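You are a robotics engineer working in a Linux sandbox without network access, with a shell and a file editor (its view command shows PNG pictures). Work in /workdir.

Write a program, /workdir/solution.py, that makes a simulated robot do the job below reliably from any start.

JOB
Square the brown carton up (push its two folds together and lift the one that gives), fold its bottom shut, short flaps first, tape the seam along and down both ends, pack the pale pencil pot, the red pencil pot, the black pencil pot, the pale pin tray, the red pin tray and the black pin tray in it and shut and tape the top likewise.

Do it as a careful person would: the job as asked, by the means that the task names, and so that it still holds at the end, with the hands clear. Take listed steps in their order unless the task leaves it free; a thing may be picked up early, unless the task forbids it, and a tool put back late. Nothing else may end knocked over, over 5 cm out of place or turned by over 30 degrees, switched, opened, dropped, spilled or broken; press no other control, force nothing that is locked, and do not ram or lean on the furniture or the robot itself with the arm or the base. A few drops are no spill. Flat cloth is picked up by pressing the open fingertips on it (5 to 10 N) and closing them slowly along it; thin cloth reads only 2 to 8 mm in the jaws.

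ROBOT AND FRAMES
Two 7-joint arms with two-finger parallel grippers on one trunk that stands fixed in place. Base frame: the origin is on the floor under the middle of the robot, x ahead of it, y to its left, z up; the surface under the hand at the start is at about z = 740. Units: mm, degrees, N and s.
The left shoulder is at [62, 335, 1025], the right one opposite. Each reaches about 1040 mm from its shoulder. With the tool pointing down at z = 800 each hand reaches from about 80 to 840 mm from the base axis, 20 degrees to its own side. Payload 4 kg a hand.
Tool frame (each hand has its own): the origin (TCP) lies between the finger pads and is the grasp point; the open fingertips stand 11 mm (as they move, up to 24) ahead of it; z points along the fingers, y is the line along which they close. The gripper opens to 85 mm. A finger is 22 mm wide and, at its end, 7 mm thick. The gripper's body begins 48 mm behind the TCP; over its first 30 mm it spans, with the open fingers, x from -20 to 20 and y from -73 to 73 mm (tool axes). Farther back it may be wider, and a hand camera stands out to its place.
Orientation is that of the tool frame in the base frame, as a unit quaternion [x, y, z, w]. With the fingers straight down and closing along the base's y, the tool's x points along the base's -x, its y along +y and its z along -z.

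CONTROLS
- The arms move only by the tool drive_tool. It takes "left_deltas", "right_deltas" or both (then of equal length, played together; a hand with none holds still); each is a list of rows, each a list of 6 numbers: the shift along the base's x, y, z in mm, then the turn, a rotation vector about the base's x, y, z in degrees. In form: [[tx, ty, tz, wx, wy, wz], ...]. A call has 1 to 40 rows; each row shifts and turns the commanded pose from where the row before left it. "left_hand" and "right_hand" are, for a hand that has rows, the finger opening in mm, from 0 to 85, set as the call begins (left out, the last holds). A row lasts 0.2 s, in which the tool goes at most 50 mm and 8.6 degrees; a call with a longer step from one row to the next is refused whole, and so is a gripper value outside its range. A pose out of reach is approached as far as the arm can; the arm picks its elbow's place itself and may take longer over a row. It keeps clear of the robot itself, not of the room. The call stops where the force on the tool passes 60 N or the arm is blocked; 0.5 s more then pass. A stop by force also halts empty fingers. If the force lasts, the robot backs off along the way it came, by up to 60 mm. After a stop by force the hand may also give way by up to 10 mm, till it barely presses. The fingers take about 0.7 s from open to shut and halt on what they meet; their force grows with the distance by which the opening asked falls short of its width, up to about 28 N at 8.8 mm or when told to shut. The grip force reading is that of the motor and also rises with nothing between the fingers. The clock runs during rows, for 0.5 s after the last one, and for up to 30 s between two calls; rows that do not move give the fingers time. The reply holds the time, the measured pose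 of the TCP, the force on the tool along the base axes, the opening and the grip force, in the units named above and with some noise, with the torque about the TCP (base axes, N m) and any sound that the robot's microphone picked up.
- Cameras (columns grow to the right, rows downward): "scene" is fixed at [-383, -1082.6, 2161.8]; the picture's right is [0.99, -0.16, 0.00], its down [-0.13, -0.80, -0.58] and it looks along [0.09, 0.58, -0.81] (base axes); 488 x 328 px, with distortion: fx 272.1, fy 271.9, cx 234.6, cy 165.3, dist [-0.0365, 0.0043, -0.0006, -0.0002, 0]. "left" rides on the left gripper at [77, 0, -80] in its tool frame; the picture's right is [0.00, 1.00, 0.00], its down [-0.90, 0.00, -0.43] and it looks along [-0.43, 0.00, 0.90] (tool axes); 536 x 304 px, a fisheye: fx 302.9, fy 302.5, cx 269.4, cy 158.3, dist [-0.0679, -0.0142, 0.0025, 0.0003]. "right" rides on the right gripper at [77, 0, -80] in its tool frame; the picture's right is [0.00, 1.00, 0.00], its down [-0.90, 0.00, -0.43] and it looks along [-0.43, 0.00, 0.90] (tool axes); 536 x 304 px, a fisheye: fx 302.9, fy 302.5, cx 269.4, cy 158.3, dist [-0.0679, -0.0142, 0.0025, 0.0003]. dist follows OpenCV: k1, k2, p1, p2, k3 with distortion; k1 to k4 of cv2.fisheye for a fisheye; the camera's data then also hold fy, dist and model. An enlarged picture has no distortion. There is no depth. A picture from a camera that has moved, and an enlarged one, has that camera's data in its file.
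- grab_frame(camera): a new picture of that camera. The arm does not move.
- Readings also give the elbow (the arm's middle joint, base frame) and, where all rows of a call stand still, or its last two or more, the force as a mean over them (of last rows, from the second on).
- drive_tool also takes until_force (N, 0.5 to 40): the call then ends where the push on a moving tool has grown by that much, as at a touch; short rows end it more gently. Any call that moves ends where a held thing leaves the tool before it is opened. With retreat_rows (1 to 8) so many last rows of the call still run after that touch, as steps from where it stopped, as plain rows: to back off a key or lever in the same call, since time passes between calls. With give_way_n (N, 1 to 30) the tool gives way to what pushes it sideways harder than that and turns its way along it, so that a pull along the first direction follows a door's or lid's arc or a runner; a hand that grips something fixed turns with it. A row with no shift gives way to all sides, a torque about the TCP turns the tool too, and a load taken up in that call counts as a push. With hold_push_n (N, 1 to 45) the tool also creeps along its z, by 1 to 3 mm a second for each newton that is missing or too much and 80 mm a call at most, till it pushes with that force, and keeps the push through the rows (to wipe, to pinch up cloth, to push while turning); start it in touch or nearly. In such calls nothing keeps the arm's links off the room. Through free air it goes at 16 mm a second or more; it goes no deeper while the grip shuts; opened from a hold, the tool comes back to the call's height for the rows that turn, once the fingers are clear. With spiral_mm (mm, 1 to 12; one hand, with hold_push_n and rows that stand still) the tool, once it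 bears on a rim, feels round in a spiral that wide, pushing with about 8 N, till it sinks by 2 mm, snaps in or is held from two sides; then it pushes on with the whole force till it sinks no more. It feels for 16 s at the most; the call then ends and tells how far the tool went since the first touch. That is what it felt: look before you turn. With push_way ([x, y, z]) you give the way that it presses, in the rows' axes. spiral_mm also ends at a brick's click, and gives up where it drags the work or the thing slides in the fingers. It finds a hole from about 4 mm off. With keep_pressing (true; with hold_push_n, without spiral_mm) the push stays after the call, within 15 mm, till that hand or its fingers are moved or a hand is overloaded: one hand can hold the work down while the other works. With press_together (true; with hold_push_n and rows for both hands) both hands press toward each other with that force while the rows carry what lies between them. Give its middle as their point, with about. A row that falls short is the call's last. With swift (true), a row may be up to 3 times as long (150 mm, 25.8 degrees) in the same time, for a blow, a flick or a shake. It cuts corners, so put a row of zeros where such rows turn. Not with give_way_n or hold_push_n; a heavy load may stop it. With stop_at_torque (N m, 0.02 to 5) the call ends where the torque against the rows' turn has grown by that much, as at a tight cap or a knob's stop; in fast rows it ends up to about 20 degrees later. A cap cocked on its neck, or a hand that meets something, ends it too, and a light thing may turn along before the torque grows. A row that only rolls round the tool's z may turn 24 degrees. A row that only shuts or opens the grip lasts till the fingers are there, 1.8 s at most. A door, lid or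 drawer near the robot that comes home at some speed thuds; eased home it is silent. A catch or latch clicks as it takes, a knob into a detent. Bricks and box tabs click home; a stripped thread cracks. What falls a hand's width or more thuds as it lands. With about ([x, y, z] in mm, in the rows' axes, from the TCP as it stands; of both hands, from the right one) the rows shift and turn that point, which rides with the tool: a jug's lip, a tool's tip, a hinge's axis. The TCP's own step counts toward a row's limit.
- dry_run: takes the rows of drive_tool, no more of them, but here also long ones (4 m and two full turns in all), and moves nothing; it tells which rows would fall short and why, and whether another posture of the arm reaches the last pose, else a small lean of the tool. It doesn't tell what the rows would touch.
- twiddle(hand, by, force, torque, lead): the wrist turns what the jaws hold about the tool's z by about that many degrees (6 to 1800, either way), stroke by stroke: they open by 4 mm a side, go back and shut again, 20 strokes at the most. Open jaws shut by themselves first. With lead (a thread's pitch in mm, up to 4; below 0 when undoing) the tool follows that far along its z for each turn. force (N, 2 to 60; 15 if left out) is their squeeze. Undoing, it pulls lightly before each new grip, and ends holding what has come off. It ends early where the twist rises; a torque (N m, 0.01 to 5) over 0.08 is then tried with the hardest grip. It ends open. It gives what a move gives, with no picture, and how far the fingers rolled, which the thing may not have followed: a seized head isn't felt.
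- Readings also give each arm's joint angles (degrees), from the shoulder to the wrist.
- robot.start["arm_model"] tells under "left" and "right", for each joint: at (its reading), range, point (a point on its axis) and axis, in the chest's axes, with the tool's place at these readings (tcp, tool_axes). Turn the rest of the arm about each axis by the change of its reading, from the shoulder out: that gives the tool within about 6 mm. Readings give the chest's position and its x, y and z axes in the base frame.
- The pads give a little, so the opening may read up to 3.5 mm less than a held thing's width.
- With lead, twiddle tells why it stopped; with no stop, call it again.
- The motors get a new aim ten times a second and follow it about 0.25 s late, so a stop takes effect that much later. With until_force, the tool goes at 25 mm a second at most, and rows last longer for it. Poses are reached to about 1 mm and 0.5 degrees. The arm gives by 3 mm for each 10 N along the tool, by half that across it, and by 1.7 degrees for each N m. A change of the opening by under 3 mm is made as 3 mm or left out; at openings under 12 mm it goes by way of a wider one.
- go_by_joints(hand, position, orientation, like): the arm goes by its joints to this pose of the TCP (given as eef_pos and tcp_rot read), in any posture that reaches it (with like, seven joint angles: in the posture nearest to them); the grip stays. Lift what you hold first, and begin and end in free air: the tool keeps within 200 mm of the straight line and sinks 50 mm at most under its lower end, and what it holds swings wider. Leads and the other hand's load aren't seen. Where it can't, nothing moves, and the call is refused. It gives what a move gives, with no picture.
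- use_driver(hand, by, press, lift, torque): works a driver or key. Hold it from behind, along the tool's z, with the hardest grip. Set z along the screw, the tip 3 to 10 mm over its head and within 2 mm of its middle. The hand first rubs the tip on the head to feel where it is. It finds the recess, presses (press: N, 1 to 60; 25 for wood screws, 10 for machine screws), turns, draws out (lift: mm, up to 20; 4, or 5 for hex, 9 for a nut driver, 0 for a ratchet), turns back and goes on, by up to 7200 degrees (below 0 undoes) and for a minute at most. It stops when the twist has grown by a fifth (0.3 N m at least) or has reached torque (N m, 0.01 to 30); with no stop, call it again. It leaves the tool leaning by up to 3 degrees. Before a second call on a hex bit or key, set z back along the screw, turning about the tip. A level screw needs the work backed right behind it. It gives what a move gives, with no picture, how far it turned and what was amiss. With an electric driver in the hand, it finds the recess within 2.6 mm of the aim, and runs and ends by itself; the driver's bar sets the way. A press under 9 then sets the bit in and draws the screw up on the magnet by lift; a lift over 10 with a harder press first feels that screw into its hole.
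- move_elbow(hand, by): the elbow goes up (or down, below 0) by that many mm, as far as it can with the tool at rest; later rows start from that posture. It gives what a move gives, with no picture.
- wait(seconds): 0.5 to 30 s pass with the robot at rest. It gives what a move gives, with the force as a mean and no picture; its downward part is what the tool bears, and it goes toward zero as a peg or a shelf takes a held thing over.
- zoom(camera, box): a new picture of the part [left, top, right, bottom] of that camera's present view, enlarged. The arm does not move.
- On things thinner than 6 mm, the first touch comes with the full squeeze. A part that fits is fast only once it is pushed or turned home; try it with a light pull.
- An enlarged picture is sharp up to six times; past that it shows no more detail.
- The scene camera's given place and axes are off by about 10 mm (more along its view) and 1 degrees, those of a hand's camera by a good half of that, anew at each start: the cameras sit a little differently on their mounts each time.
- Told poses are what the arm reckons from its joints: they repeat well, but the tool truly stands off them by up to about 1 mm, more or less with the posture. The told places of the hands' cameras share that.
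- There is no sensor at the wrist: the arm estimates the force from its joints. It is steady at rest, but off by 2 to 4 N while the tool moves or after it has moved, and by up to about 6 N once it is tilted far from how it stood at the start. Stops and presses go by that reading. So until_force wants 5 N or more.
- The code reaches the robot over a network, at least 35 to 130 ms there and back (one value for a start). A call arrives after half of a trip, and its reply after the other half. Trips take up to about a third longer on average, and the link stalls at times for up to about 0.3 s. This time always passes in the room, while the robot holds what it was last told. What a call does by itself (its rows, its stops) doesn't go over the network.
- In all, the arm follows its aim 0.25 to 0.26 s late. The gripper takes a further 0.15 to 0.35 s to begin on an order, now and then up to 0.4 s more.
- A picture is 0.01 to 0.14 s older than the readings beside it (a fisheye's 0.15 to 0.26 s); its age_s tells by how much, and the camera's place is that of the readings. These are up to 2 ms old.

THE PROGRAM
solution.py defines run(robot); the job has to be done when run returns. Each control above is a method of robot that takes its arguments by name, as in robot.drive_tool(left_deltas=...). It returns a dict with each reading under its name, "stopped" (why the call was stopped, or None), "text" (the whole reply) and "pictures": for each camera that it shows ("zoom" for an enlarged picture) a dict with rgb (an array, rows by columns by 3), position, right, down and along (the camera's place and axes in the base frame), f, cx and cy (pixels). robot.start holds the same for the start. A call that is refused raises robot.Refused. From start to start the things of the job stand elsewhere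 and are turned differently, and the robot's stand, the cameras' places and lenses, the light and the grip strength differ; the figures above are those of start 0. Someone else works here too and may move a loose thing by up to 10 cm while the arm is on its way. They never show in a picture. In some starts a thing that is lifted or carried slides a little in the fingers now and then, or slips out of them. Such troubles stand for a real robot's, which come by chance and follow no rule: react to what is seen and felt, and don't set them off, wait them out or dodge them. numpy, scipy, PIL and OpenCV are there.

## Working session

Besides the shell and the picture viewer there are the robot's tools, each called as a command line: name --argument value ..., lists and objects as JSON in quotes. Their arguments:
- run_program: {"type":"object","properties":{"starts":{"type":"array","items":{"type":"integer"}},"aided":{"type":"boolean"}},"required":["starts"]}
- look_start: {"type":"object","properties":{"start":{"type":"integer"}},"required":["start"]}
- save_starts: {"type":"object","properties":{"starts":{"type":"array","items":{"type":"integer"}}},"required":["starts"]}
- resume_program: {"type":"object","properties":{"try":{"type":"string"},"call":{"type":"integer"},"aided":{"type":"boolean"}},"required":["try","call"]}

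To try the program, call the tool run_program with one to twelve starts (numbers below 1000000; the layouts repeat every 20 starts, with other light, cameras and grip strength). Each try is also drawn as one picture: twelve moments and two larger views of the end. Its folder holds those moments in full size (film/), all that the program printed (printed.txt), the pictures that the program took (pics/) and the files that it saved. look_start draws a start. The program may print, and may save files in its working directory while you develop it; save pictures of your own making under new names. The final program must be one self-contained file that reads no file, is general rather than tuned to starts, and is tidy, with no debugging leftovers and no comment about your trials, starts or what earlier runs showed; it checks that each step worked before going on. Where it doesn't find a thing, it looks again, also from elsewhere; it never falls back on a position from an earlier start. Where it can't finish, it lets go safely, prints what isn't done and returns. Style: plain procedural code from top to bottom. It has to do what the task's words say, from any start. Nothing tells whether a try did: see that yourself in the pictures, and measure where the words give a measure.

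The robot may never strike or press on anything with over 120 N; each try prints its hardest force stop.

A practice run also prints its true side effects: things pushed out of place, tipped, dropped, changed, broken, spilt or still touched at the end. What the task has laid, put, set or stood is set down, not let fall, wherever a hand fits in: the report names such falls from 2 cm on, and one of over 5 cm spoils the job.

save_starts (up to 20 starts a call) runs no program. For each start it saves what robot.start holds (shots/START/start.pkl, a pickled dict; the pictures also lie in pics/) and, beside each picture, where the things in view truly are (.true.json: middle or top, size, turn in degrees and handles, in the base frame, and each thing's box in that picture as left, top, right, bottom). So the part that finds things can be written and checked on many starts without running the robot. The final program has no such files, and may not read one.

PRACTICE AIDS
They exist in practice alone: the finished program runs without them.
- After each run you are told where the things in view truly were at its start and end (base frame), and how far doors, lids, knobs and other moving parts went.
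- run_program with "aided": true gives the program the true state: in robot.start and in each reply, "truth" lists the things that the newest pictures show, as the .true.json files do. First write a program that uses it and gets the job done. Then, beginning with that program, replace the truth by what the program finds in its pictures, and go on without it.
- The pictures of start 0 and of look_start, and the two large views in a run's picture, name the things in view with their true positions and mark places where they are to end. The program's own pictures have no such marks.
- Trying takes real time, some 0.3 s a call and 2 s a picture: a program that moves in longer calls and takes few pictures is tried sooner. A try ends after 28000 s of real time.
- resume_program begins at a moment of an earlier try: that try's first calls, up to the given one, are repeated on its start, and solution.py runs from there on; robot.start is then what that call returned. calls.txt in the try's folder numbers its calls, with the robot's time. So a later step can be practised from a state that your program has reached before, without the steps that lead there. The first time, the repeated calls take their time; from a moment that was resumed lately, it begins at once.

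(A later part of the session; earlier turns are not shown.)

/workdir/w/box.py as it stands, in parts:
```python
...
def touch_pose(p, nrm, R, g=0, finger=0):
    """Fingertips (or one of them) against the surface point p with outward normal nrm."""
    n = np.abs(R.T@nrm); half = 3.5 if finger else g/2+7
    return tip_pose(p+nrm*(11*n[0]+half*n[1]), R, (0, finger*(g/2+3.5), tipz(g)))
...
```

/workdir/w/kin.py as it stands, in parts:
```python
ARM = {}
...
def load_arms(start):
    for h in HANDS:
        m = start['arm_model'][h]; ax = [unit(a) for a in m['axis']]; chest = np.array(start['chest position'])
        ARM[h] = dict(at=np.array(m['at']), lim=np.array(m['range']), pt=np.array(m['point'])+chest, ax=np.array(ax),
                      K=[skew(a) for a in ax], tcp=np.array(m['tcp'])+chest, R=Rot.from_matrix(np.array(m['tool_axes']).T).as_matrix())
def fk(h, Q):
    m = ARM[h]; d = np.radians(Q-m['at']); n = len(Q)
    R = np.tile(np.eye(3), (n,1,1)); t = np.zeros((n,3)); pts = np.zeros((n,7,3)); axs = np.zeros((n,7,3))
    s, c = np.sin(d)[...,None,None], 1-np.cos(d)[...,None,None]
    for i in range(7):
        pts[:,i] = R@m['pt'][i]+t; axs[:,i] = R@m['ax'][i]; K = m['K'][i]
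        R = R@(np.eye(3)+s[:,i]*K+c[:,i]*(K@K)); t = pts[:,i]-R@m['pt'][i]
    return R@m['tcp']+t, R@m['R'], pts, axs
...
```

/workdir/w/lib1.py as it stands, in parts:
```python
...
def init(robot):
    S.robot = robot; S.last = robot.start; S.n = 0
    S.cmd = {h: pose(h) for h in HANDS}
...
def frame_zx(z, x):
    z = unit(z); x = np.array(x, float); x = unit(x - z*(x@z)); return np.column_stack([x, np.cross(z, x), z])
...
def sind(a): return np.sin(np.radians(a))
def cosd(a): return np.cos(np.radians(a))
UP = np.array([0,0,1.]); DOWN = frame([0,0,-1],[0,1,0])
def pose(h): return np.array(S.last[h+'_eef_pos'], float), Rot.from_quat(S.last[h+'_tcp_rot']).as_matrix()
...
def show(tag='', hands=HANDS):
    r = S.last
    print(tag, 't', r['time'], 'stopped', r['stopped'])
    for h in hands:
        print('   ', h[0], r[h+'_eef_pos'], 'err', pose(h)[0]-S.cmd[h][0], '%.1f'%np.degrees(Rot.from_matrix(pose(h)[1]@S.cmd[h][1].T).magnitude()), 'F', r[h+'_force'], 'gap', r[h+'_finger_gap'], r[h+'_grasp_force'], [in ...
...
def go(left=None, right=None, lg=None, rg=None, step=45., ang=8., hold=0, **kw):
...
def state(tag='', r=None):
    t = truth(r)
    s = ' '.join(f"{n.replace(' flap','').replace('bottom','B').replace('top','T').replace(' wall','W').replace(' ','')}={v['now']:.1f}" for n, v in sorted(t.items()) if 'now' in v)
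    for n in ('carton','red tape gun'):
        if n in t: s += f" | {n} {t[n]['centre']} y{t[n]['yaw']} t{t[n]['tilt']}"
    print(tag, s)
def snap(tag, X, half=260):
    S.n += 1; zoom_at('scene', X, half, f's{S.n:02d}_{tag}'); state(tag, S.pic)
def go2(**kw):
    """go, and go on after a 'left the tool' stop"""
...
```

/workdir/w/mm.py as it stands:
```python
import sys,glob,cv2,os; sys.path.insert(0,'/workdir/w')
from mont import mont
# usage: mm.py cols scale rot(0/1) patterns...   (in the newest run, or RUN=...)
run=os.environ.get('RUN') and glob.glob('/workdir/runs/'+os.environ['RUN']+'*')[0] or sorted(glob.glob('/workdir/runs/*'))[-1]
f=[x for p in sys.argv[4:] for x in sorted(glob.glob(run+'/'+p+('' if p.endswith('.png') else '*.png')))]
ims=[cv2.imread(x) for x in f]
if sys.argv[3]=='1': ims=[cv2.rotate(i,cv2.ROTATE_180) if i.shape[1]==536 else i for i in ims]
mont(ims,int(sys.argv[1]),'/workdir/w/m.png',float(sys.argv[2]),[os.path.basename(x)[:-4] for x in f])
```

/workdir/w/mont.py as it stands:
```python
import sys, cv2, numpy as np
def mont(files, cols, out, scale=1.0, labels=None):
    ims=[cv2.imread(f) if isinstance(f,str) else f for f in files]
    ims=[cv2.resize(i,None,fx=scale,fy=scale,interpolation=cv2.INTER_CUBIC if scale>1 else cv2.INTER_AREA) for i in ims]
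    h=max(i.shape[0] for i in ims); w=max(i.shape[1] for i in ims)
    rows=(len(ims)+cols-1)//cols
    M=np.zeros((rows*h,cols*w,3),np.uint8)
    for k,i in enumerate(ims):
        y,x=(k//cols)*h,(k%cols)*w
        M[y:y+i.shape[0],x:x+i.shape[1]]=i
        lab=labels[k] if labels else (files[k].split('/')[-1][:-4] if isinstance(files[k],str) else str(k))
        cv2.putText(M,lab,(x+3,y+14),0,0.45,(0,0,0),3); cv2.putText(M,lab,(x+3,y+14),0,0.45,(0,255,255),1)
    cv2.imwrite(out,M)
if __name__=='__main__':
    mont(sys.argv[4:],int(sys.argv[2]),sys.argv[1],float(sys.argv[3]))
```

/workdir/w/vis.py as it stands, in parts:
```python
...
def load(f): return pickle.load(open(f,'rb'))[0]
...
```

resume_program --try "020_start3" --call 49 --aided true

```text
start 3: the program ran to its end; ended at 163 s after 23 calls; force stops 2, the hardest at 66 N; side effects: none; picture: runs/021_start3/film.png
truly, at the start (base frame, mm): brown carton middle [373.0, -155.0, 742.0], turned -90.0 degrees; pale pencil pot middle [572.0, 179.0, 775.0], turned -32.0 degrees; brown carton inside top [331.0, -155.0, 823.0], turned -90.0 degrees; red pencil pot middle [383.0, 103.0, 775.0], turned -168.0 degrees; black pencil pot middle [235.0, 185.0, 775.0], turned 3.0 degrees; pale pin tray middle [545.0, -47.0, 757.0], turned -80.0 degrees; red pin tray middle [345.0, 256.0, 757.0], turned 152.0 degrees; black pin tray middle [581.0, 64.0, 757.0], turned 144.0 degrees; leaflet middle [707.0, -235.0, 873.0], turned -90.0 degrees; brown carton front top flap middle [462.0, -155.0, 742.0], turned to 0.0 degrees (shut 90.0, open 0.0); brown carton left top flap middle [458.0, -125.0, 748.0], turned to 0.0 degrees (shut 90.0, open 0.0); brown carton back top flap middle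 [462.0, -315.0, 751.0], turned to 0.0 degrees (shut 90.0, open 0.0); brown carton left wall middle [373.0, -125.0, 748.0], turned to 2.0 degrees (shut 90.0, open 0.0); brown carton back wall middle [373.0, -315.0, 751.0], turned to 178.0 degrees (shut 90.0, open 0.0); brown carton left bottom flap middle [288.0, -125.0, 748.0], turned to 0.0 degrees (shut 90.0, open 0.0); brown carton front bottom flap middle [284.0, -155.0, 742.0], turned to 0.0 degrees (shut 90.0, open 0.0)
truly, at the end (base frame, mm): brown carton middle [234.0, -157.0, 869.0], turned -125.0 degrees; pale pencil pot middle [572.0, 179.0, 775.0], turned -32.0 degrees; brown carton inside top [300.0, -204.0, 911.0], turned -125.0 degrees; red pencil pot middle [383.0, 103.0, 775.0], turned -168.0 degrees; black pencil pot middle [235.0, 185.0, 775.0], turned 3.0 degrees; pale pin tray middle [545.0, -47.0, 757.0], turned -80.0 degrees; red pin tray middle [345.0, 256.0, 757.0], turned 152.0 degrees; black pin tray middle [581.0, 64.0, 757.0], turned 144.0 degrees; brown carton front bottom flap middle [258.0, -174.0, 945.0], turned to 47.5 degrees (shut 90.0, open 0.0); brown carton back bottom flap middle [370.0, -245.0, 958.0], turned to 1.5 degrees (shut 90.0, open 0.0); brown carton left bottom flap middle [345.0, -144.0, 917.0], turned to 84.9 degrees (shut 90.0, open 0.0); brown carton right bottom flap middle [260.0, -258.0, 914.0], turned to 88.7 degrees (shut 90.0, open 0.0); brown carton left wall middle [367.0, -110.0, 869.0], turned to 92.2 degrees (shut 90.0, open 0.0); brown carton back wall middle [371.0, -245.0, 869.0], turned to 87.8 degrees (shut 90.0, open 0.0); brown carton right wall middle [238.0, -293.0, 869.0], turned to 92.2 degrees (shut 90.0, open 0.0); brown carton left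 top flap middle [367.0, -110.0, 784.0], turned to 0.0 degrees (shut 90.0, open 0.0)
truly, parts that move: brown carton front top flap turns from 90 (shut) to 0 (open) degrees: 0 at the start, 0 to 0.2 on the way, 0.2 at the end; brown carton left top flap turns from 90 (shut) to 0 (open) degrees: 0 at the start, 0 to 0 on the way, 0 at the end; brown carton back top flap turns from 90 (shut) to 0 (open) degrees: 0 at the start, -0.1 to 4.8 on the way, 1.7 at the end; brown carton left wall turns from 90 (shut) to 0 (open) degrees: 2 at the start, 2 to 92.3 on the way, 92.2 at the end; brown carton back wall turns from 90 (shut) to 0 (open) degrees: 178 at the start, 87.7 to 178 on the way, 87.8 at the end; brown carton left bottom flap turns from 90 (shut) to 0 (open) degrees: 0 at the start, 0 to 92.5 on the way, 84.9 at the end; brown carton front bottom flap turns from 90 (shut) to 0 (open) degrees: 0 at the start, -1.4 to 88.9 on the way, 47.5 at the end; brown carton right wall turns from 90 (shut) to 0 (open) degrees: 86.4 at the start, 86.4 to 92.3 on the way, 92.2 at the end
 86.0 0.3 [-24, 25, -52, 110, 24, 55, -41]
N45 backB=-1.4 backT=4.8 backW=87.7 frontB=18.6 leftB=91.7 leftW=92.3 rightB=91.3 rightW=92.3 | carton [315.0, -230.0, 869.0] y-95.0 t90
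N91 t 146.1 stopped None
    l [361.4, -148.5, 945.0] err [ 2.2 -2.3  3.8] 0.8 F [-1.4, -4.6, 3.5] gap 0.0 12.6 [18, 32, -37, 102, -12, 24, -34]
    r [416.0, -238.7, 922.4] err [0.1 0.4 2.2] 0.3 F [-1.2, -3.2, 3.9] gap 86.0 0.4 [-24, 25, -52, 110, 24, 55, -41]
N91 backB=-1.4 backT=3.3 backW=87.7 frontB=84.4 leftB=92.5 leftW=92.3 rightB=92.4 rightW=92.3 | carton [313.0, -230.0, 869.0] y-95.0 t90
F0 backB=-1.4 backW=87.8 frontB=85.3 leftB=89.2 leftT=0.0 leftW=92.2 rightB=89.6 rightW=92.2 | carton [313.0, -229.0, 869.0] y-95.0 t90
F45 t 151.0 stopped None
    l [359.7, -146.2, 942.2] err [ 0.5 -0.   1. ] 0.2 F [-2.7, -0.1, 1.7] gap 0.0 12.9 [18, 32, -37, 103, -12, 24, -34]
    r [416.4, -283.0, 980.2] err [ 0.7 -1.   0.4] 0.7 F [2.2, -2.4, 2.0] gap 86.0 0.1 [-36, 19, -57, 105, 18, 64, -29]
F45 backB=7.5 backW=87.7 frontB=88.9 leftB=89.6 leftT=0.0 leftW=92.3 rightB=89.7 rightW=92.3 | carton [260.0, -185.0, 869.0] y-117.0 t90
F91 t 153.4 stopped stopped in row 7 (right hand): the force on the tool passed its limit at 65 N (the readings are from after the stop); the commanded pose is now the measured one
    l [361.1, -145.3, 942.8] err [1.9 0.9 1.6] 0.3 F [-1.2, 0.8, 1.1] gap 0.0 12.3 [18, 32, -37, 102, -12, 25, -35]
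    r [400.2, -277.9, 957.7] err [0. 0. 0.] 0.0 F [0.4, -5.1, 4.3] gap 85.1 0.1 [-43, 18, -59, 112, 13, 55, -23]
F91 backB=2.3 backW=88.2 frontB=71.7 leftB=88.0 leftT=0.0 leftW=91.8 rightB=89.2 rightW=91.8 | carton [232.0, -163.0, 869.0] y-121.0 t90
press t 156.2 stopped stopped in row 10 (right hand): the force on the tool passed its limit at 66 N (the readings are from after the stop); the commanded pose is now the measured one
    l [361.1, -145.7, 939.7] err [0. 0. 0.] 0.0 F [-4.2, -1.1, -0.6] gap 0.0 12.9 [18, 32, -37, 102, -12, 24, -34]
    r [398.7, -273.3, 955.3] err [0. 0. 0.] 0.0 F [1.4, -2.5, -1.5] gap 85.1 0.2 [-45, 18, -59, 113, 10, 54, -20]
press backB=1.3 backT=-0.1 backW=87.7 frontB=73.7 leftB=88.1 leftT=0.0 leftW=92.3 rightB=89.3 | carton [232.0, -155.0, 870.0] y-125.0 t90
free backB=1.5 backT=1.7 backW=87.8 frontB=47.5 leftB=84.9 leftT=0.0 leftW=92.2 rightB=88.7 rightW=92.2 | carton [234.0, -157.0, 869.0] y-125.0 t90
free backB=1.5 backW=87.8 frontB=47.5 leftB=84.9 leftT=0.0 leftW=92.2 rightB=88.7 rightW=92.2 | carton [234.0, -157.0, 869.0] y-125.0 t90
```

```bash
cd /workdir; python3 w/mm.py 4 0.8 0 's0*.png' 's1*.png' 's2*.png'; cat runs/021_start3/printed.txt | cut -c1-190 | sed 's/array//g' | head -22
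```

```text
near backB=0.0 backW=93.6 frontB=0.2 leftB=0.0 leftW=86.4 rightB=-0.0 rightT=0.0 rightW=86.4 | carton [293.0, -228.0, 869.0] y-92.0 t90
short t 138.5 stopped None
    l [352.8, -152.2, 935.7] err [ 0.9 -0.9  0.7] 0.2 F [-0.3, -1.4, 1.2] gap 0.0 12.1 [20, 32, -36, 103, -12, 23, -35]
    r [416.6, -238.6, 922.3] err [0.7 0.5 2.1] 0.3 F [0.9, -1.3, 2.9] gap 86.9 0.4 [-24, 25, -52, 110, 24, 55, -41]
short backB=-1.5 backT=0.6 backW=87.8 frontB=-1.4 leftB=92.5 leftW=92.2 rightB=91.0 rightW=92.2 | carton [295.0, -238.0, 869.0] y-87.0 t90
N0 backB=-1.5 backT=0.5 backW=87.8 frontB=-1.4 leftB=92.3 leftW=92.2 rightB=91.2 rightW=92.2 | carton [295.0, -238.0, 869.0] y-87.0 t90
N45 t 143.7 stopped None
    l [329.0, -145.8, 992.8] err [-2.8 -0.6  2.3] 0.6 F [-7.0, -2.6, 3.3] gap 0.0 12.8 [18, 25, -38, 102, -13, 30, -38]
    r [418.1, -238.7, 923.1] err [2.2 0.4 2.9] 0.3 F [2.3, -2.9, 4.8] gap 86.0 0.3 [-24, 25, -52, 110, 24, 55, -41]
N45 backB=-1.4 backT=4.8 backW=87.7 frontB=18.6 leftB=91.7 leftW=92.3 rightB=91.3 rightW=92.3 | carton [315.0, -230.0, 869.0] y-95.0 t90
N91 t 146.1 stopped None
    l [361.4, -148.5, 945.0] err [ 2.2 -2.3  3.8] 0.8 F [-1.4, -4.6, 3.5] gap 0.0 12.6 [18, 32, -37, 102, -12, 24, -34]
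    r [416.0, -238.7, 922.4] err [0.1 0.4 2.2] 0.3 F [-1.2, -3.2, 3.9] gap 86.0 0.4 [-24, 25, -52, 110, 24, 55, -41]
N91 backB=-1.4 backT=3.3 backW=87.7 frontB=84.4 leftB=92.5 leftW=92.3 rightB=92.4 rightW=92.3 | carton [313.0, -230.0, 869.0] y-95.0 t90
F0 backB=-1.4 backW=87.8 frontB=85.3 leftB=89.2 leftT=0.0 leftW=92.2 rightB=89.6 rightW=92.2 | carton [313.0, -229.0, 869.0] y-95.0 t90
F45 t 151.0 stopped None
    l [359.7, -146.2, 942.2] err [ 0.5 -0.   1. ] 0.2 F [-2.7, -0.1, 1.7] gap 0.0 12.9 [18, 32, -37, 103, -12, 24, -34]
    r [416.4, -283.0, 980.2] err [ 0.7 -1.   0.4] 0.7 F [2.2, -2.4, 2.0] gap 86.0 0.1 [-36, 19, -57, 105, 18, 64, -29]
F45 backB=7.5 backW=87.7 frontB=88.9 leftB=89.6 leftT=0.0 leftW=92.3 rightB=89.7 rightW=92.3 | carton [260.0, -185.0, 869.0] y-117.0 t90
F91 t 153.4 stopped stopped in row 7 (right hand): the force on the tool passed its limit at 65 N (the readings are from after the stop); the commanded pose is now the measured one
    l [361.1, -145.3, 942.8] err [1.9 0.9 1.6] 0.3 F [-1.2, 0.8, 1.1] gap 0.0 12.3 [18, 32, -37, 102, -12, 25, -35]
    r [400.2, -277.9, 957.7] err [0. 0. 0.] 0.0 F [0.4, -5.1, 4.3] gap 85.1 0.1 [-43, 18, -59, 112, 13, 55, -23]
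```

View /workdir/w/m.png

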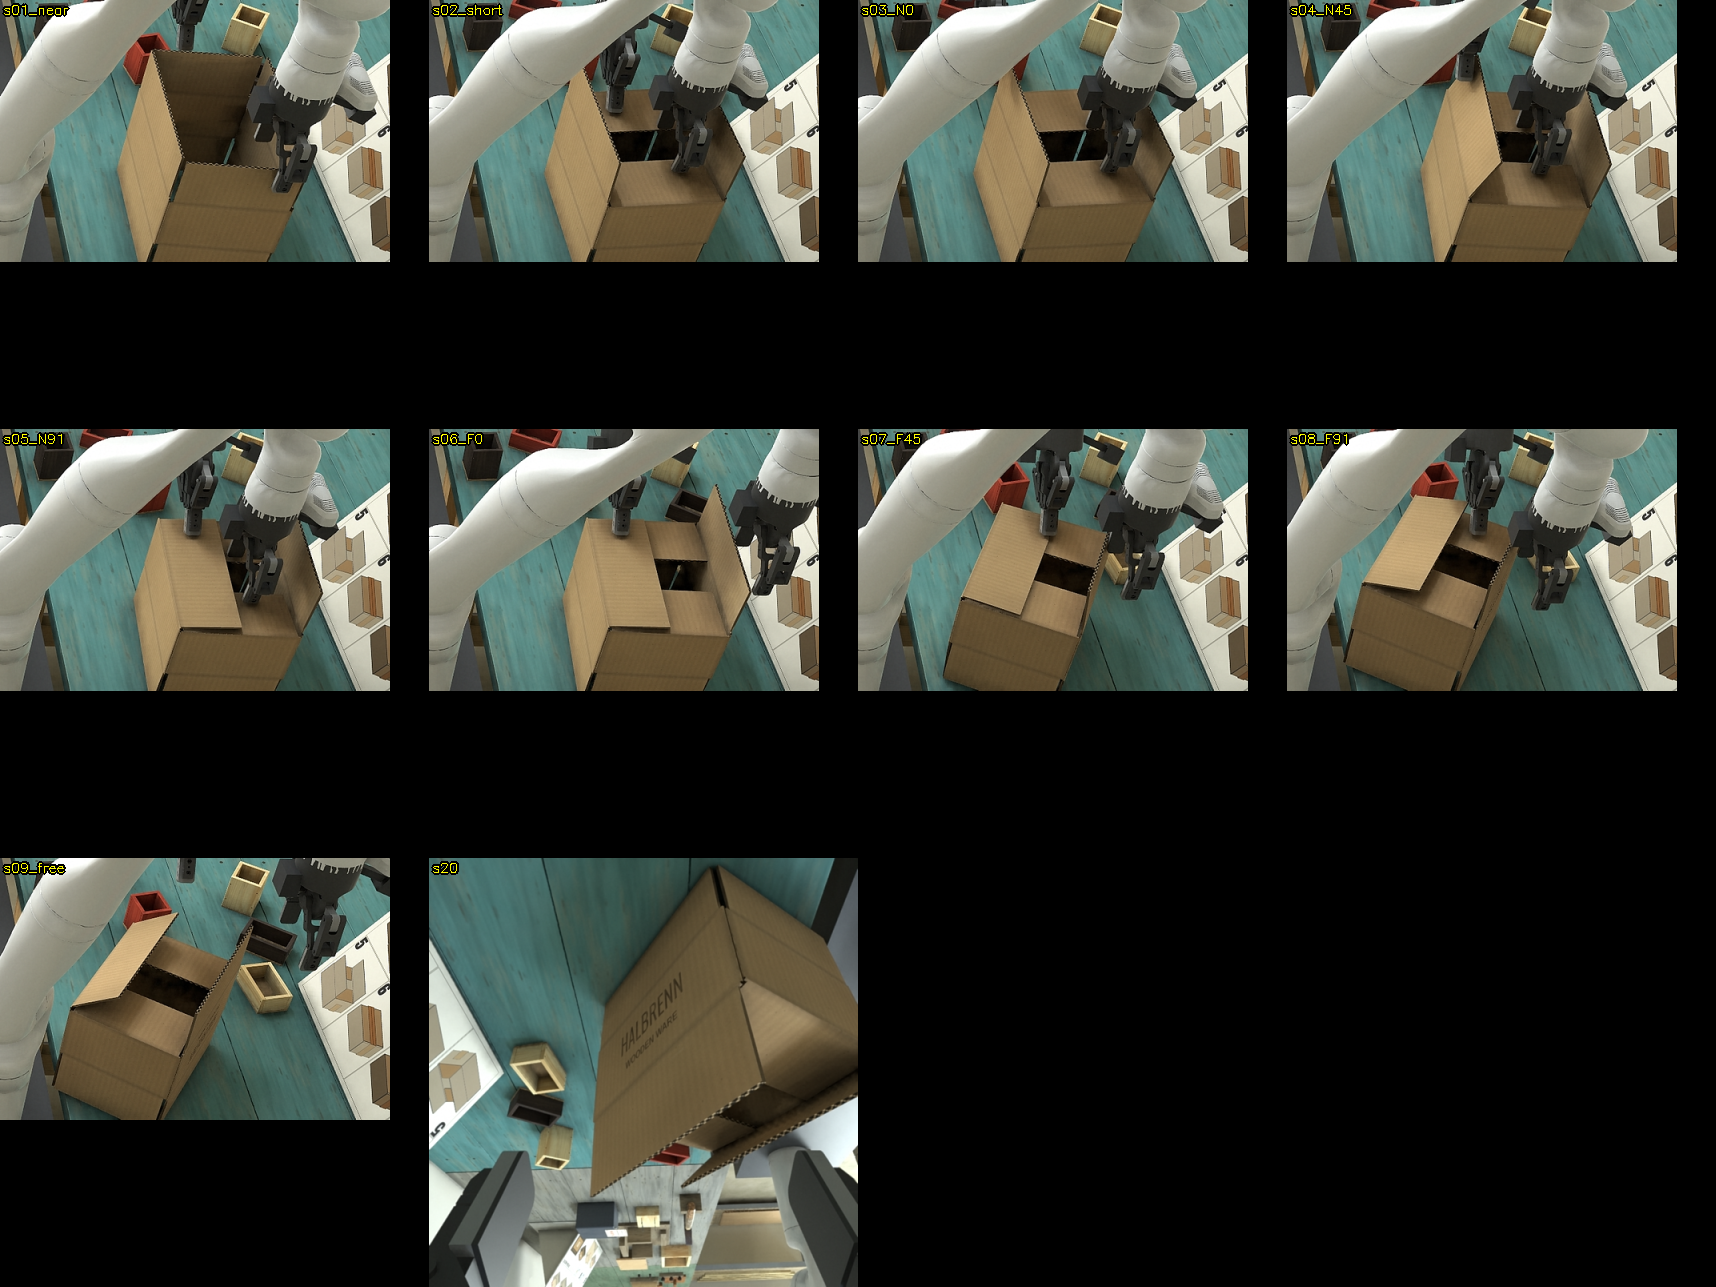

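```bash
cd /workdir; ls runs/021_start3/film; cat > w/t2.py <<'E'
exec(open('w/lib1.py').read()); exec(open('w/kin.py').read())
d=pickle.load(open('shots/3/start.pkl','rb')); load_arms(d)
for h,q in (('left',[18, 32, -37, 102, -12, 25, -35]),('right',[-43, 18, -59, 112, 13, 55, -23])):
    p,R,pts,axs=fk(h,np.array([q],float)); print(h,p,pts[0])
p,R,pts,axs=fk('left',np.zeros((1,7))); print(p,pts[0],axs[0]); print(ARM['left']['lim'].T)
E
python3 w/t2.py; grep -n "F45\|F91" -A3 runs/021_start3/printed.txt | cut -c1-250 | tail -5; cat runs/021_start3/calls.txt | tail -24 | tr '\n' ';'
```

```text
00_118s.png
01_126s.png
02_126s.png
03_134s.png
04_135s.png
05_135s.png
06_144s.png
07_144s.png
08_153s.png
09_162s.png
10_162s.png
11_163s.png
left [[ 375.1 -145.1  948.4]] [[  59.9  330.1  896.4]
 [  61.5  335.2 1024.8]
 [ 169.6  306.8 1203.2]
 [ 270.9  268.6 1383.7]
 [ 337.8  112.5 1262.6]
 [ 374.1   34.9 1200.1]
 [ 374.6  -62.5 1064. ]]
right [[ 407.1 -274.5  962.4]] [[  59.9 -329.9  896.4]
 [  56.2 -333.8 1024.8]
 [  99.4 -382.8 1224.9]
 [ 145.4 -421.2 1426.6]
 [ 308.5 -342.2 1323.3]
 [ 392.  -304.9 1270. ]
 [ 400.1 -288.4 1103.5]]
[[  60.   328.8 2069.5]] [[  59.9  330.1  896.4]
 [  59.9  335.4 1024.8]
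 [  59.9  341.8 1235.2]
 [  59.9  335.5 1445.6]
 [  59.9  329.1 1654.1]
 [  59.9  328.9 1760. ]
 [  60.   328.8 1927.4]] [[ 0.  0. -1.]
 [-0.  1.  0.]
 [ 0.  0.  1.]
 [-0.  1. -0.]
 [-0. -0.  1.]
 [-0.  1.  0.]
 [ 0. -0.  1.]]
[[-175. -126. -175.    2. -175. -117. -175.]
 [ 175.  126.  175.  145.  175.  117.  175.]]
22-    r [400.2, -277.9, 957.7] err [0. 0. 0.] 0.0 F [0.4, -5.1, 4.3] gap 85.1 0.1 [-43, 18, -59, 112, 13, 55, -23]
23:F91 backB=2.3 backW=88.2 frontB=71.7 leftB=88.0 leftT=0.0 leftW=91.8 rightB=89.2 rightW=91.8 | carton [232.0, -163.0, 869.0] y-121.0 t90
24-press t 156.2 stopped stopped in row 10 (right hand): the force on the tool passed its limit at 66 N (the readings are from after the stop); the commanded pose is now the measured one
25-    l [361.1, -145.7, 939.7] err [0. 0. 0.] 0.0 F [-4.2, -1.1, -0.6] gap 0.0 12.9 [18, 32, -37, 102, -12, 24, -34]
26-    r [398.7, -273.3, 955.3] err [0. 0. 0.] 0.0 F [1.4, -2.5, -1.5] gap 85.1 0.2 [-45, 18, -59, 113, 10, 54, -20]
49 131.3 s drive_tool;50 133.8 s drive_tool;51 134.9 s drive_tool;52 135.0 s grab_frame;53 135.2 s zoom;54 138.5 s drive_tool;55 138.6 s zoom;56 141.1 s drive_tool;57 141.2 s zoom;58 143.7 s drive_tool;59 143.8 s zoom;60 146.1 s drive_tool;61 146.2 s zoom;62 148.4 s drive_tool;63 148.6 s zoom;64 151.0 s drive_tool;65 151.1 s zoom;66 153.4 s drive_tool;67 153.6 s zoom;68 156.2 s drive_tool;69 159.2 s drive_tool;70 159.3 s zoom;71 162.4 s drive_tool;72 162.5 s zoom;
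```

View /workdir/runs/021_start3/film.png

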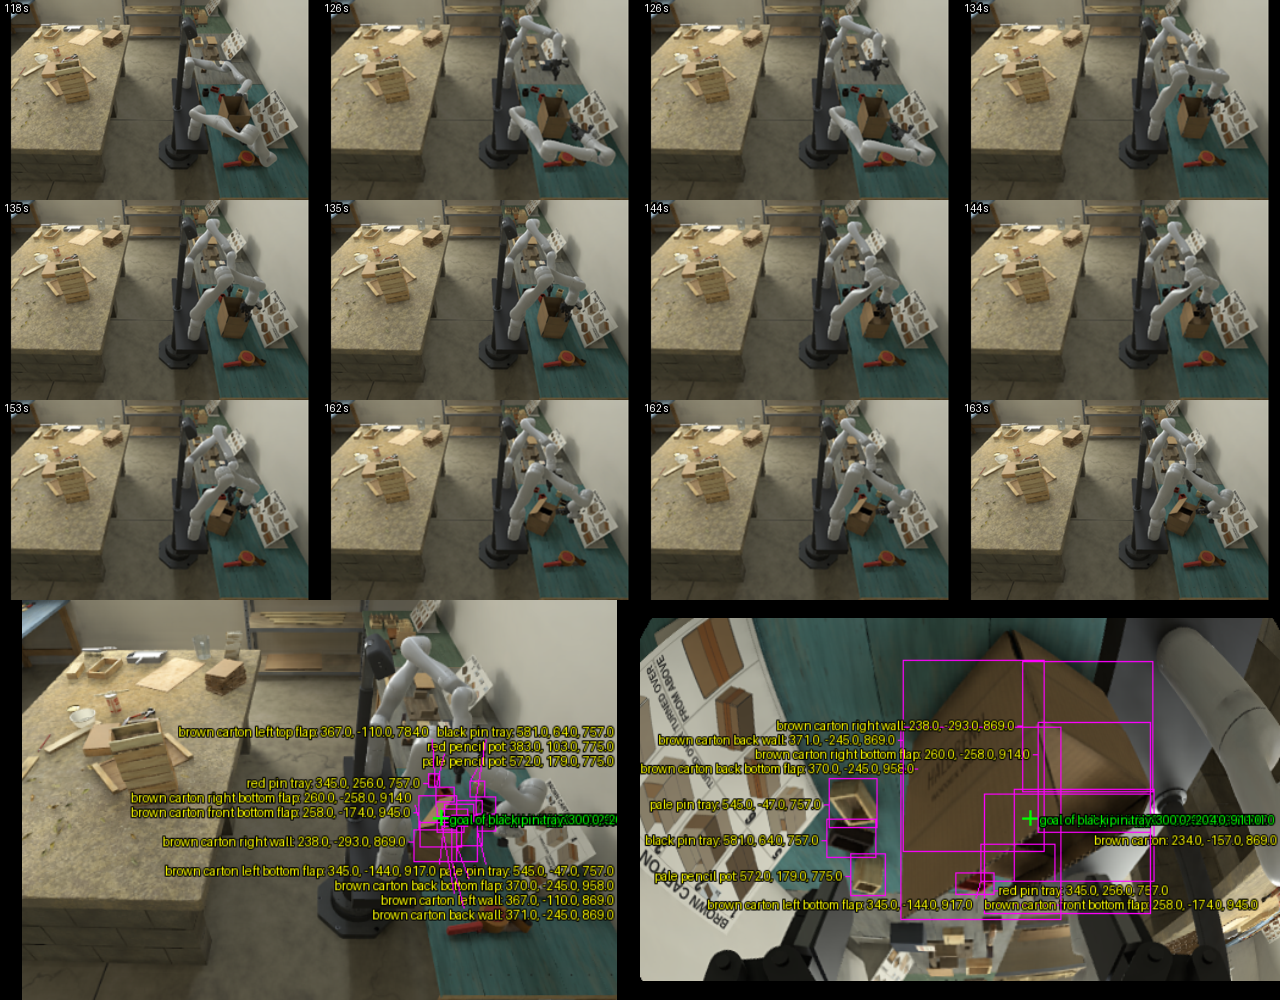

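```bash
cd /workdir; cat >> w/box.py <<'E'
def edge_pose(T, out, along, b, R, g, press, back=0):
    """Fingertips from above on the free edge of a long flap."""
    p = T+out*82+along+(UP*cosd(b)-out*sind(b))*(82-press)+1.5*sind(b)*UP+back*out
    return touch_pose(p, UP, R, g)
E
cat > w/e9.py <<'E'
def run(robot):
    init(robot); load_arms(robot.start)
    u = np.array([cosd(-87),sind(-87),0]); v = np.cross(UP, u)
    T = np.array([377,-234,917.])
    def P(a, b, z): return T+a*u+b*v+z*UP
    RL = frame_zx(-UP*cosd(35)+u*sind(35), v); RR = frame_zx(-UP, v)
    def pr(b): return np.interp(b, [0,30,70], [3,2.5,0])
    def bk(b): return np.interp(b, [0,60,90], [3,3,18])
    def nl(b): return edge_pose(T, -v, -68*u, b, RL, 0, pr(b), bk(b))
    def fr(b): return edge_pose(T, v, 45*u, b, RR, 85, pr(b), bk(b))
    def up(ps, z): return (ps[0]+z*UP, ps[1])
    def rep(tag): show(tag); state('   ')
    go(left=[up(pose('left'),40), up(nl(0),20)], hold=1); snap('N0', T, 200)
    go(left=nl(0), step=4, hold=2); rep('N0')
    for b0, b1 in ((0,15),(15,30),(30,50),(50,70),(70,91)):
        go2(left=[nl(b) for b in np.linspace(b0,b1,4)[1:]], step=8, hold=2); rep(f'N{b1}')
    snap('N', T, 200)
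    go2(right=[up(pose('right'),110), up(fr(0),20)], hold=1); snap('F0', T, 200)
    go(right=fr(0), step=4, hold=2); rep('F0')
    for b0, b1 in ((0,15),(15,30),(30,50),(50,70),(70,91)):
        go2(right=[fr(b) for b in np.linspace(b0,b1,4)[1:]], step=8, hold=2); rep(f'F{b1}')
    snap('F', T, 200)
    go2(left=up(nl(91),-4), right=up(fr(91),-4), step=3, hold=3); rep('press')
    go2(left=up(nl(91),120), right=up(fr(91),120), step=10); snap('free', T, 200)
E
cat w/lib1.py w/kin.py w/box.py w/e9.py > solution.py
```

```text
(no output)
```

resume_program --try "021_start3" --call 57 --aided true

```text
start 3: the program ran to its end; ended at 174 s after 22 calls; force stops 0; side effects: none; picture: runs/022_start3/film.png
truly, at the start (base frame, mm): brown carton middle [373.0, -155.0, 742.0], turned -90.0 degrees; pale pencil pot middle [572.0, 179.0, 775.0], turned -32.0 degrees; brown carton inside top [331.0, -155.0, 823.0], turned -90.0 degrees; red pencil pot middle [383.0, 103.0, 775.0], turned -168.0 degrees; black pencil pot middle [235.0, 185.0, 775.0], turned 3.0 degrees; pale pin tray middle [545.0, -47.0, 757.0], turned -80.0 degrees; red pin tray middle [345.0, 256.0, 757.0], turned 152.0 degrees; black pin tray middle [581.0, 64.0, 757.0], turned 144.0 degrees; leaflet middle [707.0, -235.0, 873.0], turned -90.0 degrees; brown carton front top flap middle [462.0, -155.0, 742.0], turned to 0.0 degrees (shut 90.0, open 0.0); brown carton left top flap middle [458.0, -125.0, 748.0], turned to 0.0 degrees (shut 90.0, open 0.0); brown carton back top flap middle [462.0, -315.0, 751.0], turned to 0.0 degrees (shut 90.0, open 0.0); brown carton left wall middle [373.0, -125.0, 748.0], turned to 2.0 degrees (shut 90.0, open 0.0); brown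 carton back wall middle [373.0, -315.0, 751.0], turned to 178.0 degrees (shut 90.0, open 0.0); brown carton left bottom flap middle [288.0, -125.0, 748.0], turned to 0.0 degrees (shut 90.0, open 0.0); brown carton front bottom flap middle [284.0, -155.0, 742.0], turned to 0.0 degrees (shut 90.0, open 0.0)
truly, at the end (base frame, mm): brown carton middle [296.0, -238.0, 869.0], turned -87.0 degrees; pale pencil pot middle [572.0, 179.0, 775.0], turned -32.0 degrees; red pencil pot middle [383.0, 103.0, 775.0], turned -168.0 degrees; black pencil pot middle [235.0, 185.0, 775.0], turned 3.0 degrees; pale pin tray middle [545.0, -47.0, 757.0], turned -80.0 degrees; red pin tray middle [345.0, 256.0, 757.0], turned 152.0 degrees; black pin tray middle [581.0, 64.0, 757.0], turned 144.0 degrees; brown carton back bottom flap middle [428.0, -226.0, 944.0], turned to 48.7 degrees (shut 90.0, open 0.0); brown carton front bottom flap middle [328.0, -236.0, 942.0], turned to 52.0 degrees (shut 90.0, open 0.0); brown carton right bottom flap middle [379.0, -303.0, 914.0], turned to 88.7 degrees (shut 90.0, open 0.0); brown carton left bottom flap middle [375.0, -160.0, 914.0], turned to 88.6 degrees (shut 90.0, open 0.0); brown carton right wall middle [383.0, -343.0, 869.0], turned to 91.8 degrees (shut 90.0, open 0.0); brown carton back wall middle [459.0, -225.0, 869.0], turned to 88.2 degrees (shut 90.0, open 0.0); brown carton left wall middle [372.0, -120.0, 869.0], turned to 91.8 degrees (shut 90.0, open 0.0); brown carton right top flap middle [383.0, -343.0, 784.0], turned to 0.0 degrees (shut 90.0, open 0.0); brown carton back top flap middle [458.0, -225.0, 780.0], turned to 1.4 degrees (shut 90.0, open 0.0)
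truly, parts that move: brown carton front top flap turns from 90 (shut) to 0 (open) degrees: 0 at the start, 0 to 0 on the way, 0 at the end; brown carton left top flap turns from 90 (shut) to 0 (open) degrees: 0 at the start, 0 to 0 on the way, 0 at the end; brown carton back top flap turns from 90 (shut) to 0 (open) degrees: 0 at the start, -1.5 to 1.4 on the way, 1.4 at the end; brown carton left wall turns from 90 (shut) to 0 (open) degrees: 2 at the start, 2 to 92.2 on the way, 91.8 at the end; brown carton back wall turns from 90 (shut) to 0 (open) degrees: 178 at the start, 87.8 to 178 on the way, 88.2 at the end; brown carton left bottom flap turns from 90 (shut) to 0 (open) degrees: 0 at the start, 0 to 92.7 on the way, 88.6 at the end; brown carton front bottom flap turns from 90 (shut) to 0 (open) degrees: 0 at the start, -1.4 to 90.3 on the way, 52 at the end; brown carton right wall turns from 90 (shut) to 0 (open) degrees: 86.4 at the start, 86.4 to 92.2 on the way, 91.8 at the end
07.0] err [1.7 0.2 2.1] 0.4 F [3.3, -2.7, 9.8] gap 85.6 0.2 [-33, 22, -57, 97, 20, 70, -25]
    backB=10.8 backW=87.9 frontB=88.7 leftB=89.6 leftT=0.0 leftW=92.1 rightB=89.7 rightW=92.1 | carton [291.0, -238.0, 869.0] y-87.0 t90
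F30 t 162.1 stopped None
    l [356.8, -153.1, 942.6] err [2.1 0.2 1.9] 0.4 F [-1.2, -1.1, 1.0] gap 0.0 12.5 [22, 30, -34, 104, -10, 20, -43]
    r [425.2, -276.2, 1000.4] err [0.7 0.4 2.8] 0.3 F [-0.6, -1.2, 11.6] gap 85.6 0.1 [-35, 19, -58, 101, 18, 68, -24]
    backB=26.2 backW=87.9 frontB=88.7 leftB=89.6 leftT=0.0 leftW=92.1 rightB=89.7 rightW=92.1 | carton [292.0, -238.0, 869.0] y-87.0 t90
F50 t 164.3 stopped None
    l [357.7, -153.0, 942.5] err [3.  0.3 1.8] 0.5 F [-0.2, 0.3, 1.2] gap 0.0 12.3 [22, 30, -34, 104, -10, 20, -43]
    r [401.4, -277.7, 981.3] err [-1.1  0.   0.2] 0.1 F [-1.1, -0.5, 7.2] gap 85.6 0.1 [-37, 17, -58, 107, 17, 64, -24]
    backB=49.6 backW=87.9 frontB=88.7 leftB=89.6 leftT=0.0 leftW=92.1 rightB=89.7 rightW=92.1 | carton [294.0, -238.0, 869.0] y-87.0 t90
F70 t 166.5 stopped None
    l [357.7, -153.0, 942.5] err [3.  0.3 1.8] 0.5 F [-0.3, 0.3, 1.0] gap 0.0 12.1 [22, 30, -34, 104, -10, 20, -43]
    r [391.0, -278.4, 956.6] err [-1.3 -0.1 -0.9] 0.1 F [-2.0, -1.9, 3.9] gap 85.1 0.2 [-37, 18, -57, 112, 18, 59, -25]
    backB=70.2 backW=87.9 frontB=88.7 leftB=89.6 leftT=0.0 leftW=92.1 rightB=89.7 rightW=92.1 | carton [297.0, -238.0, 869.0] y-87.0 t90
F91 t 168.8 stopped None
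    l [357.4, -153.0, 942.4] err [2.7 0.3 1.7] 0.5 F [-0.4, 0.5, 1.2] gap 0.0 12.5 [22, 30, -34, 104, -10, 20, -43]
    r [395.9, -278.3, 928.9] err [-1.4 -0.3  0.8] 0.1 F [-1.8, -1.9, 10.4] gap 85.6 0.8 [-34, 22, -56, 114, 22, 55, -29]
    backB=90.3 backW=87.9 frontB=88.7 leftB=90.0 leftW=92.1 rightB=90.0 rightT=0.0 rightW=92.1 | carton [298.0, -238.0, 869.0] y-87.0 t90
F backB=90.3 backW=87.9 frontB=88.7 leftB=90.0 leftW=92.1 rightB=90.0 rightT=0.0 rightW=92.1 | carton [298.0, -238.0, 869.0] y-87.0 t90
press t 170.5 stopped None
    l [358.3, -152.7, 940.4] err [3.6 0.6 3.7] 0.7 F [0.4, -0.6, 3.8] gap 0.0 11.8 [22, 30, -34, 105, -10, 20, -43]
    r [396.6, -278.2, 928.7] err [-0.7 -0.2  4.6] 0.3 F [-2.2, -2.5, 18.6] gap 85.6 0.7 [-34, 22, -56, 114, 22, 54, -29]
    backB=90.3 backW=87.9 frontB=90.3 leftB=90.0 leftW=92.1 rightB=90.0 rightT=0.0 rightW=92.1 | carton [299.0, -238.0, 869.0] y-87.0 t90
free backB=48.7 backW=88.2 frontB=52.0 leftB=88.6 leftW=91.8 rightB=88.7 rightT=0.0 rightW=91.8 | carton [296.0, -238.0, 869.0] y-87.0 t90
```

```bash
cd /workdir; python3 w/mm.py 3 0.9 0 's0*.png' 's1*.png' 's2*.png'; cat runs/022_start3/printed.txt | sed 's/\[[-0-9, ]*\]$//; s/ stopped None//; s/ leftT=[^ ]*//; s/ rightT=[^ ]*//; s/ backW=[^ ]*//; s/ rightW=[^ ]*//' | cut -c1-150 | head -44
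```

```text
N0 backB=-1.5 backT=0.4 frontB=-1.4 leftB=92.4 leftW=92.2 rightB=91.3 | carton [295.0, -238.0, 869.0] y-87.0 t90
N0 t 144.8
    l [288.3, -157.1, 1020.4] err [ 0.5 -0.3  0.7] 0.4 F [-1.7, -1.5, -0.1] gap 0.0 13.1 
    r [416.4, -238.5, 922.1] err [-0.1  0.  -0.1] 0.0 F [1.7, -0.6, 3.6] gap 86.5 0.5 
    backB=-1.5 backT=0.4 frontB=-1.3 leftB=92.4 leftW=92.2 rightB=91.3 | carton [295.0, -238.0, 869.0] y-87.0 t90
N15 t 146.4
    l [308.3, -155.9, 1019.4] err [-0.  -0.2  1.8] 0.5 F [-3.9, -0.5, 3.0] gap 0.0 12.5 
    r [416.8, -238.5, 922.1] err [ 0.3  0.  -0.1] 0.1 F [2.6, -0.7, 3.2] gap 86.5 0.2 
    backB=-1.5 backT=0.7 frontB=6.6 leftB=92.4 leftW=92.2 rightB=91.3 | carton [296.0, -238.0, 869.0] y-87.0 t90
N30 t 148.0
    l [327.7, -154.8, 1014.5] err [ 0.2 -0.1  4.2] 0.2 F [-4.1, 0.9, 6.9] gap 0.0 12.4 
    r [417.3, -238.5, 922.3] err [0.8 0.  0.1] 0.1 F [3.4, -0.6, 3.0] gap 86.9 1.2 
    backB=-1.5 backT=1.2 frontB=20.1 leftB=92.3 leftW=92.2 rightB=91.3 | carton [296.0, -238.0, 869.0] y-87.0 t90
N50 t 150.2
    l [352.6, -153.9, 999.6] err [ 3.  -0.3  5.9] 0.6 F [-1.3, -0.6, 5.8] gap 0.0 12.1 
    r [416.2, -238.5, 922.1] err [-0.3  0.  -0.1] 0.0 F [1.1, -0.5, 3.6] gap 86.9 1.0 
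    backB=-1.5 backT=0.4 frontB=41.8 leftB=92.4 leftW=92.2 rightB=91.4 | carton [295.0, -238.0, 869.0] y-87.0 t90
N70 t 152.5
    l [364.5, -153.4, 974.5] err [ 4.7 -0.4  4.4] 0.8 F [1.7, -1.2, 4.0] gap 0.0 12.1 
    r [414.9, -238.6, 921.9] err [-1.6 -0.1 -0.3] 0.1 F [-0.9, -0.2, 3.4] gap 86.5 0.9 
    backB=-1.5 backT=-1.5 frontB=64.6 leftB=92.7 leftW=92.2 rightB=92.0 | carton [292.0, -238.0, 869.0] y-87.0 t90
N91 t 154.8
    l [358.1, -152.9, 943.2] err [3.4 0.4 2.5] 0.6 F [0.7, -1.5, 2.3] gap 0.0 12.6 
    r [415.2, -238.6, 922.0] err [-1.3 -0.1 -0.2] 0.1 F [-0.1, -0.3, 3.2] gap 86.5 0.6 
    backB=-1.5 backT=-1.3 frontB=88.1 leftB=92.7 leftW=92.1 rightB=92.0 | carton [293.0, -238.0, 869.0] y-87.0 t90
N backB=-1.5 backT=-1.3 frontB=88.2 leftB=92.7 leftW=92.1 rightB=92.0 | carton [293.0, -238.0, 869.0] y-87.0 t90
F0 backB=-1.5 frontB=88.6 leftB=89.6 leftW=92.1 rightB=89.7 | carton [292.0, -238.0, 869.0] y-87.0 t90
F0 t 158.9
    l [357.4, -153.3, 942.5] err [ 2.7 -0.   1.8] 0.5 F [-0.1, -1.2, 1.0] gap 0.0 12.3 
    r [464.4, -274.5, 1008.2] err [ 0.2 -0.   1.2] 0.1 F [-0.2, -0.8, 7.7] gap 85.6 0.0 
    backB=-1.9 frontB=88.7 leftB=89.6 leftW=92.1 rightB=89.7 | carton [292.0, -238.0, 869.0] y-87.0 t90
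F15 t 160.5
    l [356.4, -153.1, 942.6] err [1.7 0.2 1.9] 0.4 F [-1.5, -1.1, 0.4] gap 0.0 12.4 
    r [445.5, -275.4, 1007.0] err [1.7 0.2 2.1] 0.4 F [3.3, -2.7, 9.8] gap 85.6 0.2 
    backB=10.8 frontB=88.7 leftB=89.6 leftW=92.1 rightB=89.7 | carton [291.0, -238.0, 869.0] y-87.0 t90
F30 t 162.1
    l [356.8, -153.1, 942.6] err [2.1 0.2 1.9] 0.4 F [-1.2, -1.1, 1.0] gap 0.0 12.5 
    r [425.2, -276.2, 1000.4] err [0.7 0.4 2.8] 0.3 F [-0.6, -1.2, 11.6] gap 85.6 0.1 
    backB=26.2 frontB=88.7 leftB=89.6 leftW=92.1 rightB=89.7 | carton [292.0, -238.0, 869.0] y-87.0 t90
F50 t 164.3
    l [357.7, -153.0, 942.5] err [3.  0.3 1.8] 0.5 F [-0.2, 0.3, 1.2] gap 0.0 12.3 
    r [401.4, -277.7, 981.3] err [-1.1  0.   0.2] 0.1 F [-1.1, -0.5, 7.2] gap 85.6 0.1 
    backB=49.6 frontB=88.7 leftB=89.6 leftW=92.1 rightB=89.7 | carton [294.0, -238.0, 869.0] y-87.0 t90
F70 t 166.5
```

View /workdir/w/m.png

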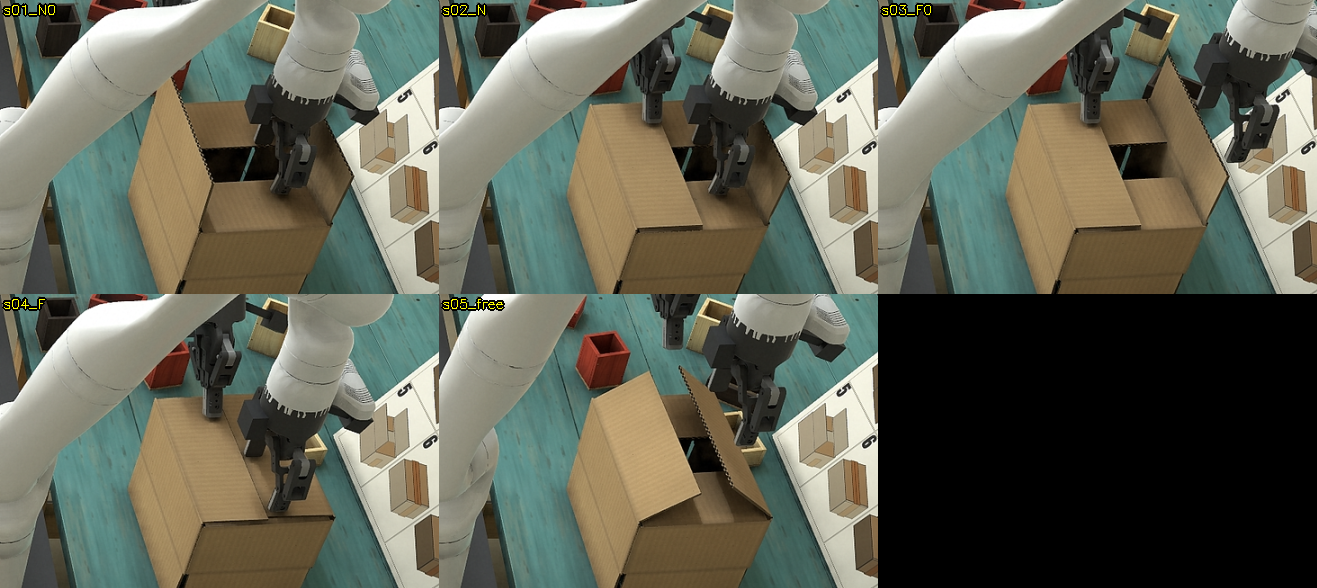

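```bash
cd /workdir; ls runs/*/g1.png runs/*/own.png; R=$(dirname $(ls runs/*/g1.png | tail -1)); RUN=$(basename $R) python3 w/mm.py 3 1 0 g1 g2 g3 g4 g5 g6; cat runs/022_start3/calls.txt | tail -3
```

```text
runs/003_start3/g1.png
runs/012_start3/own.png
77 170.5 s drive_tool
78 173.7 s drive_tool
79 173.8 s zoom
```

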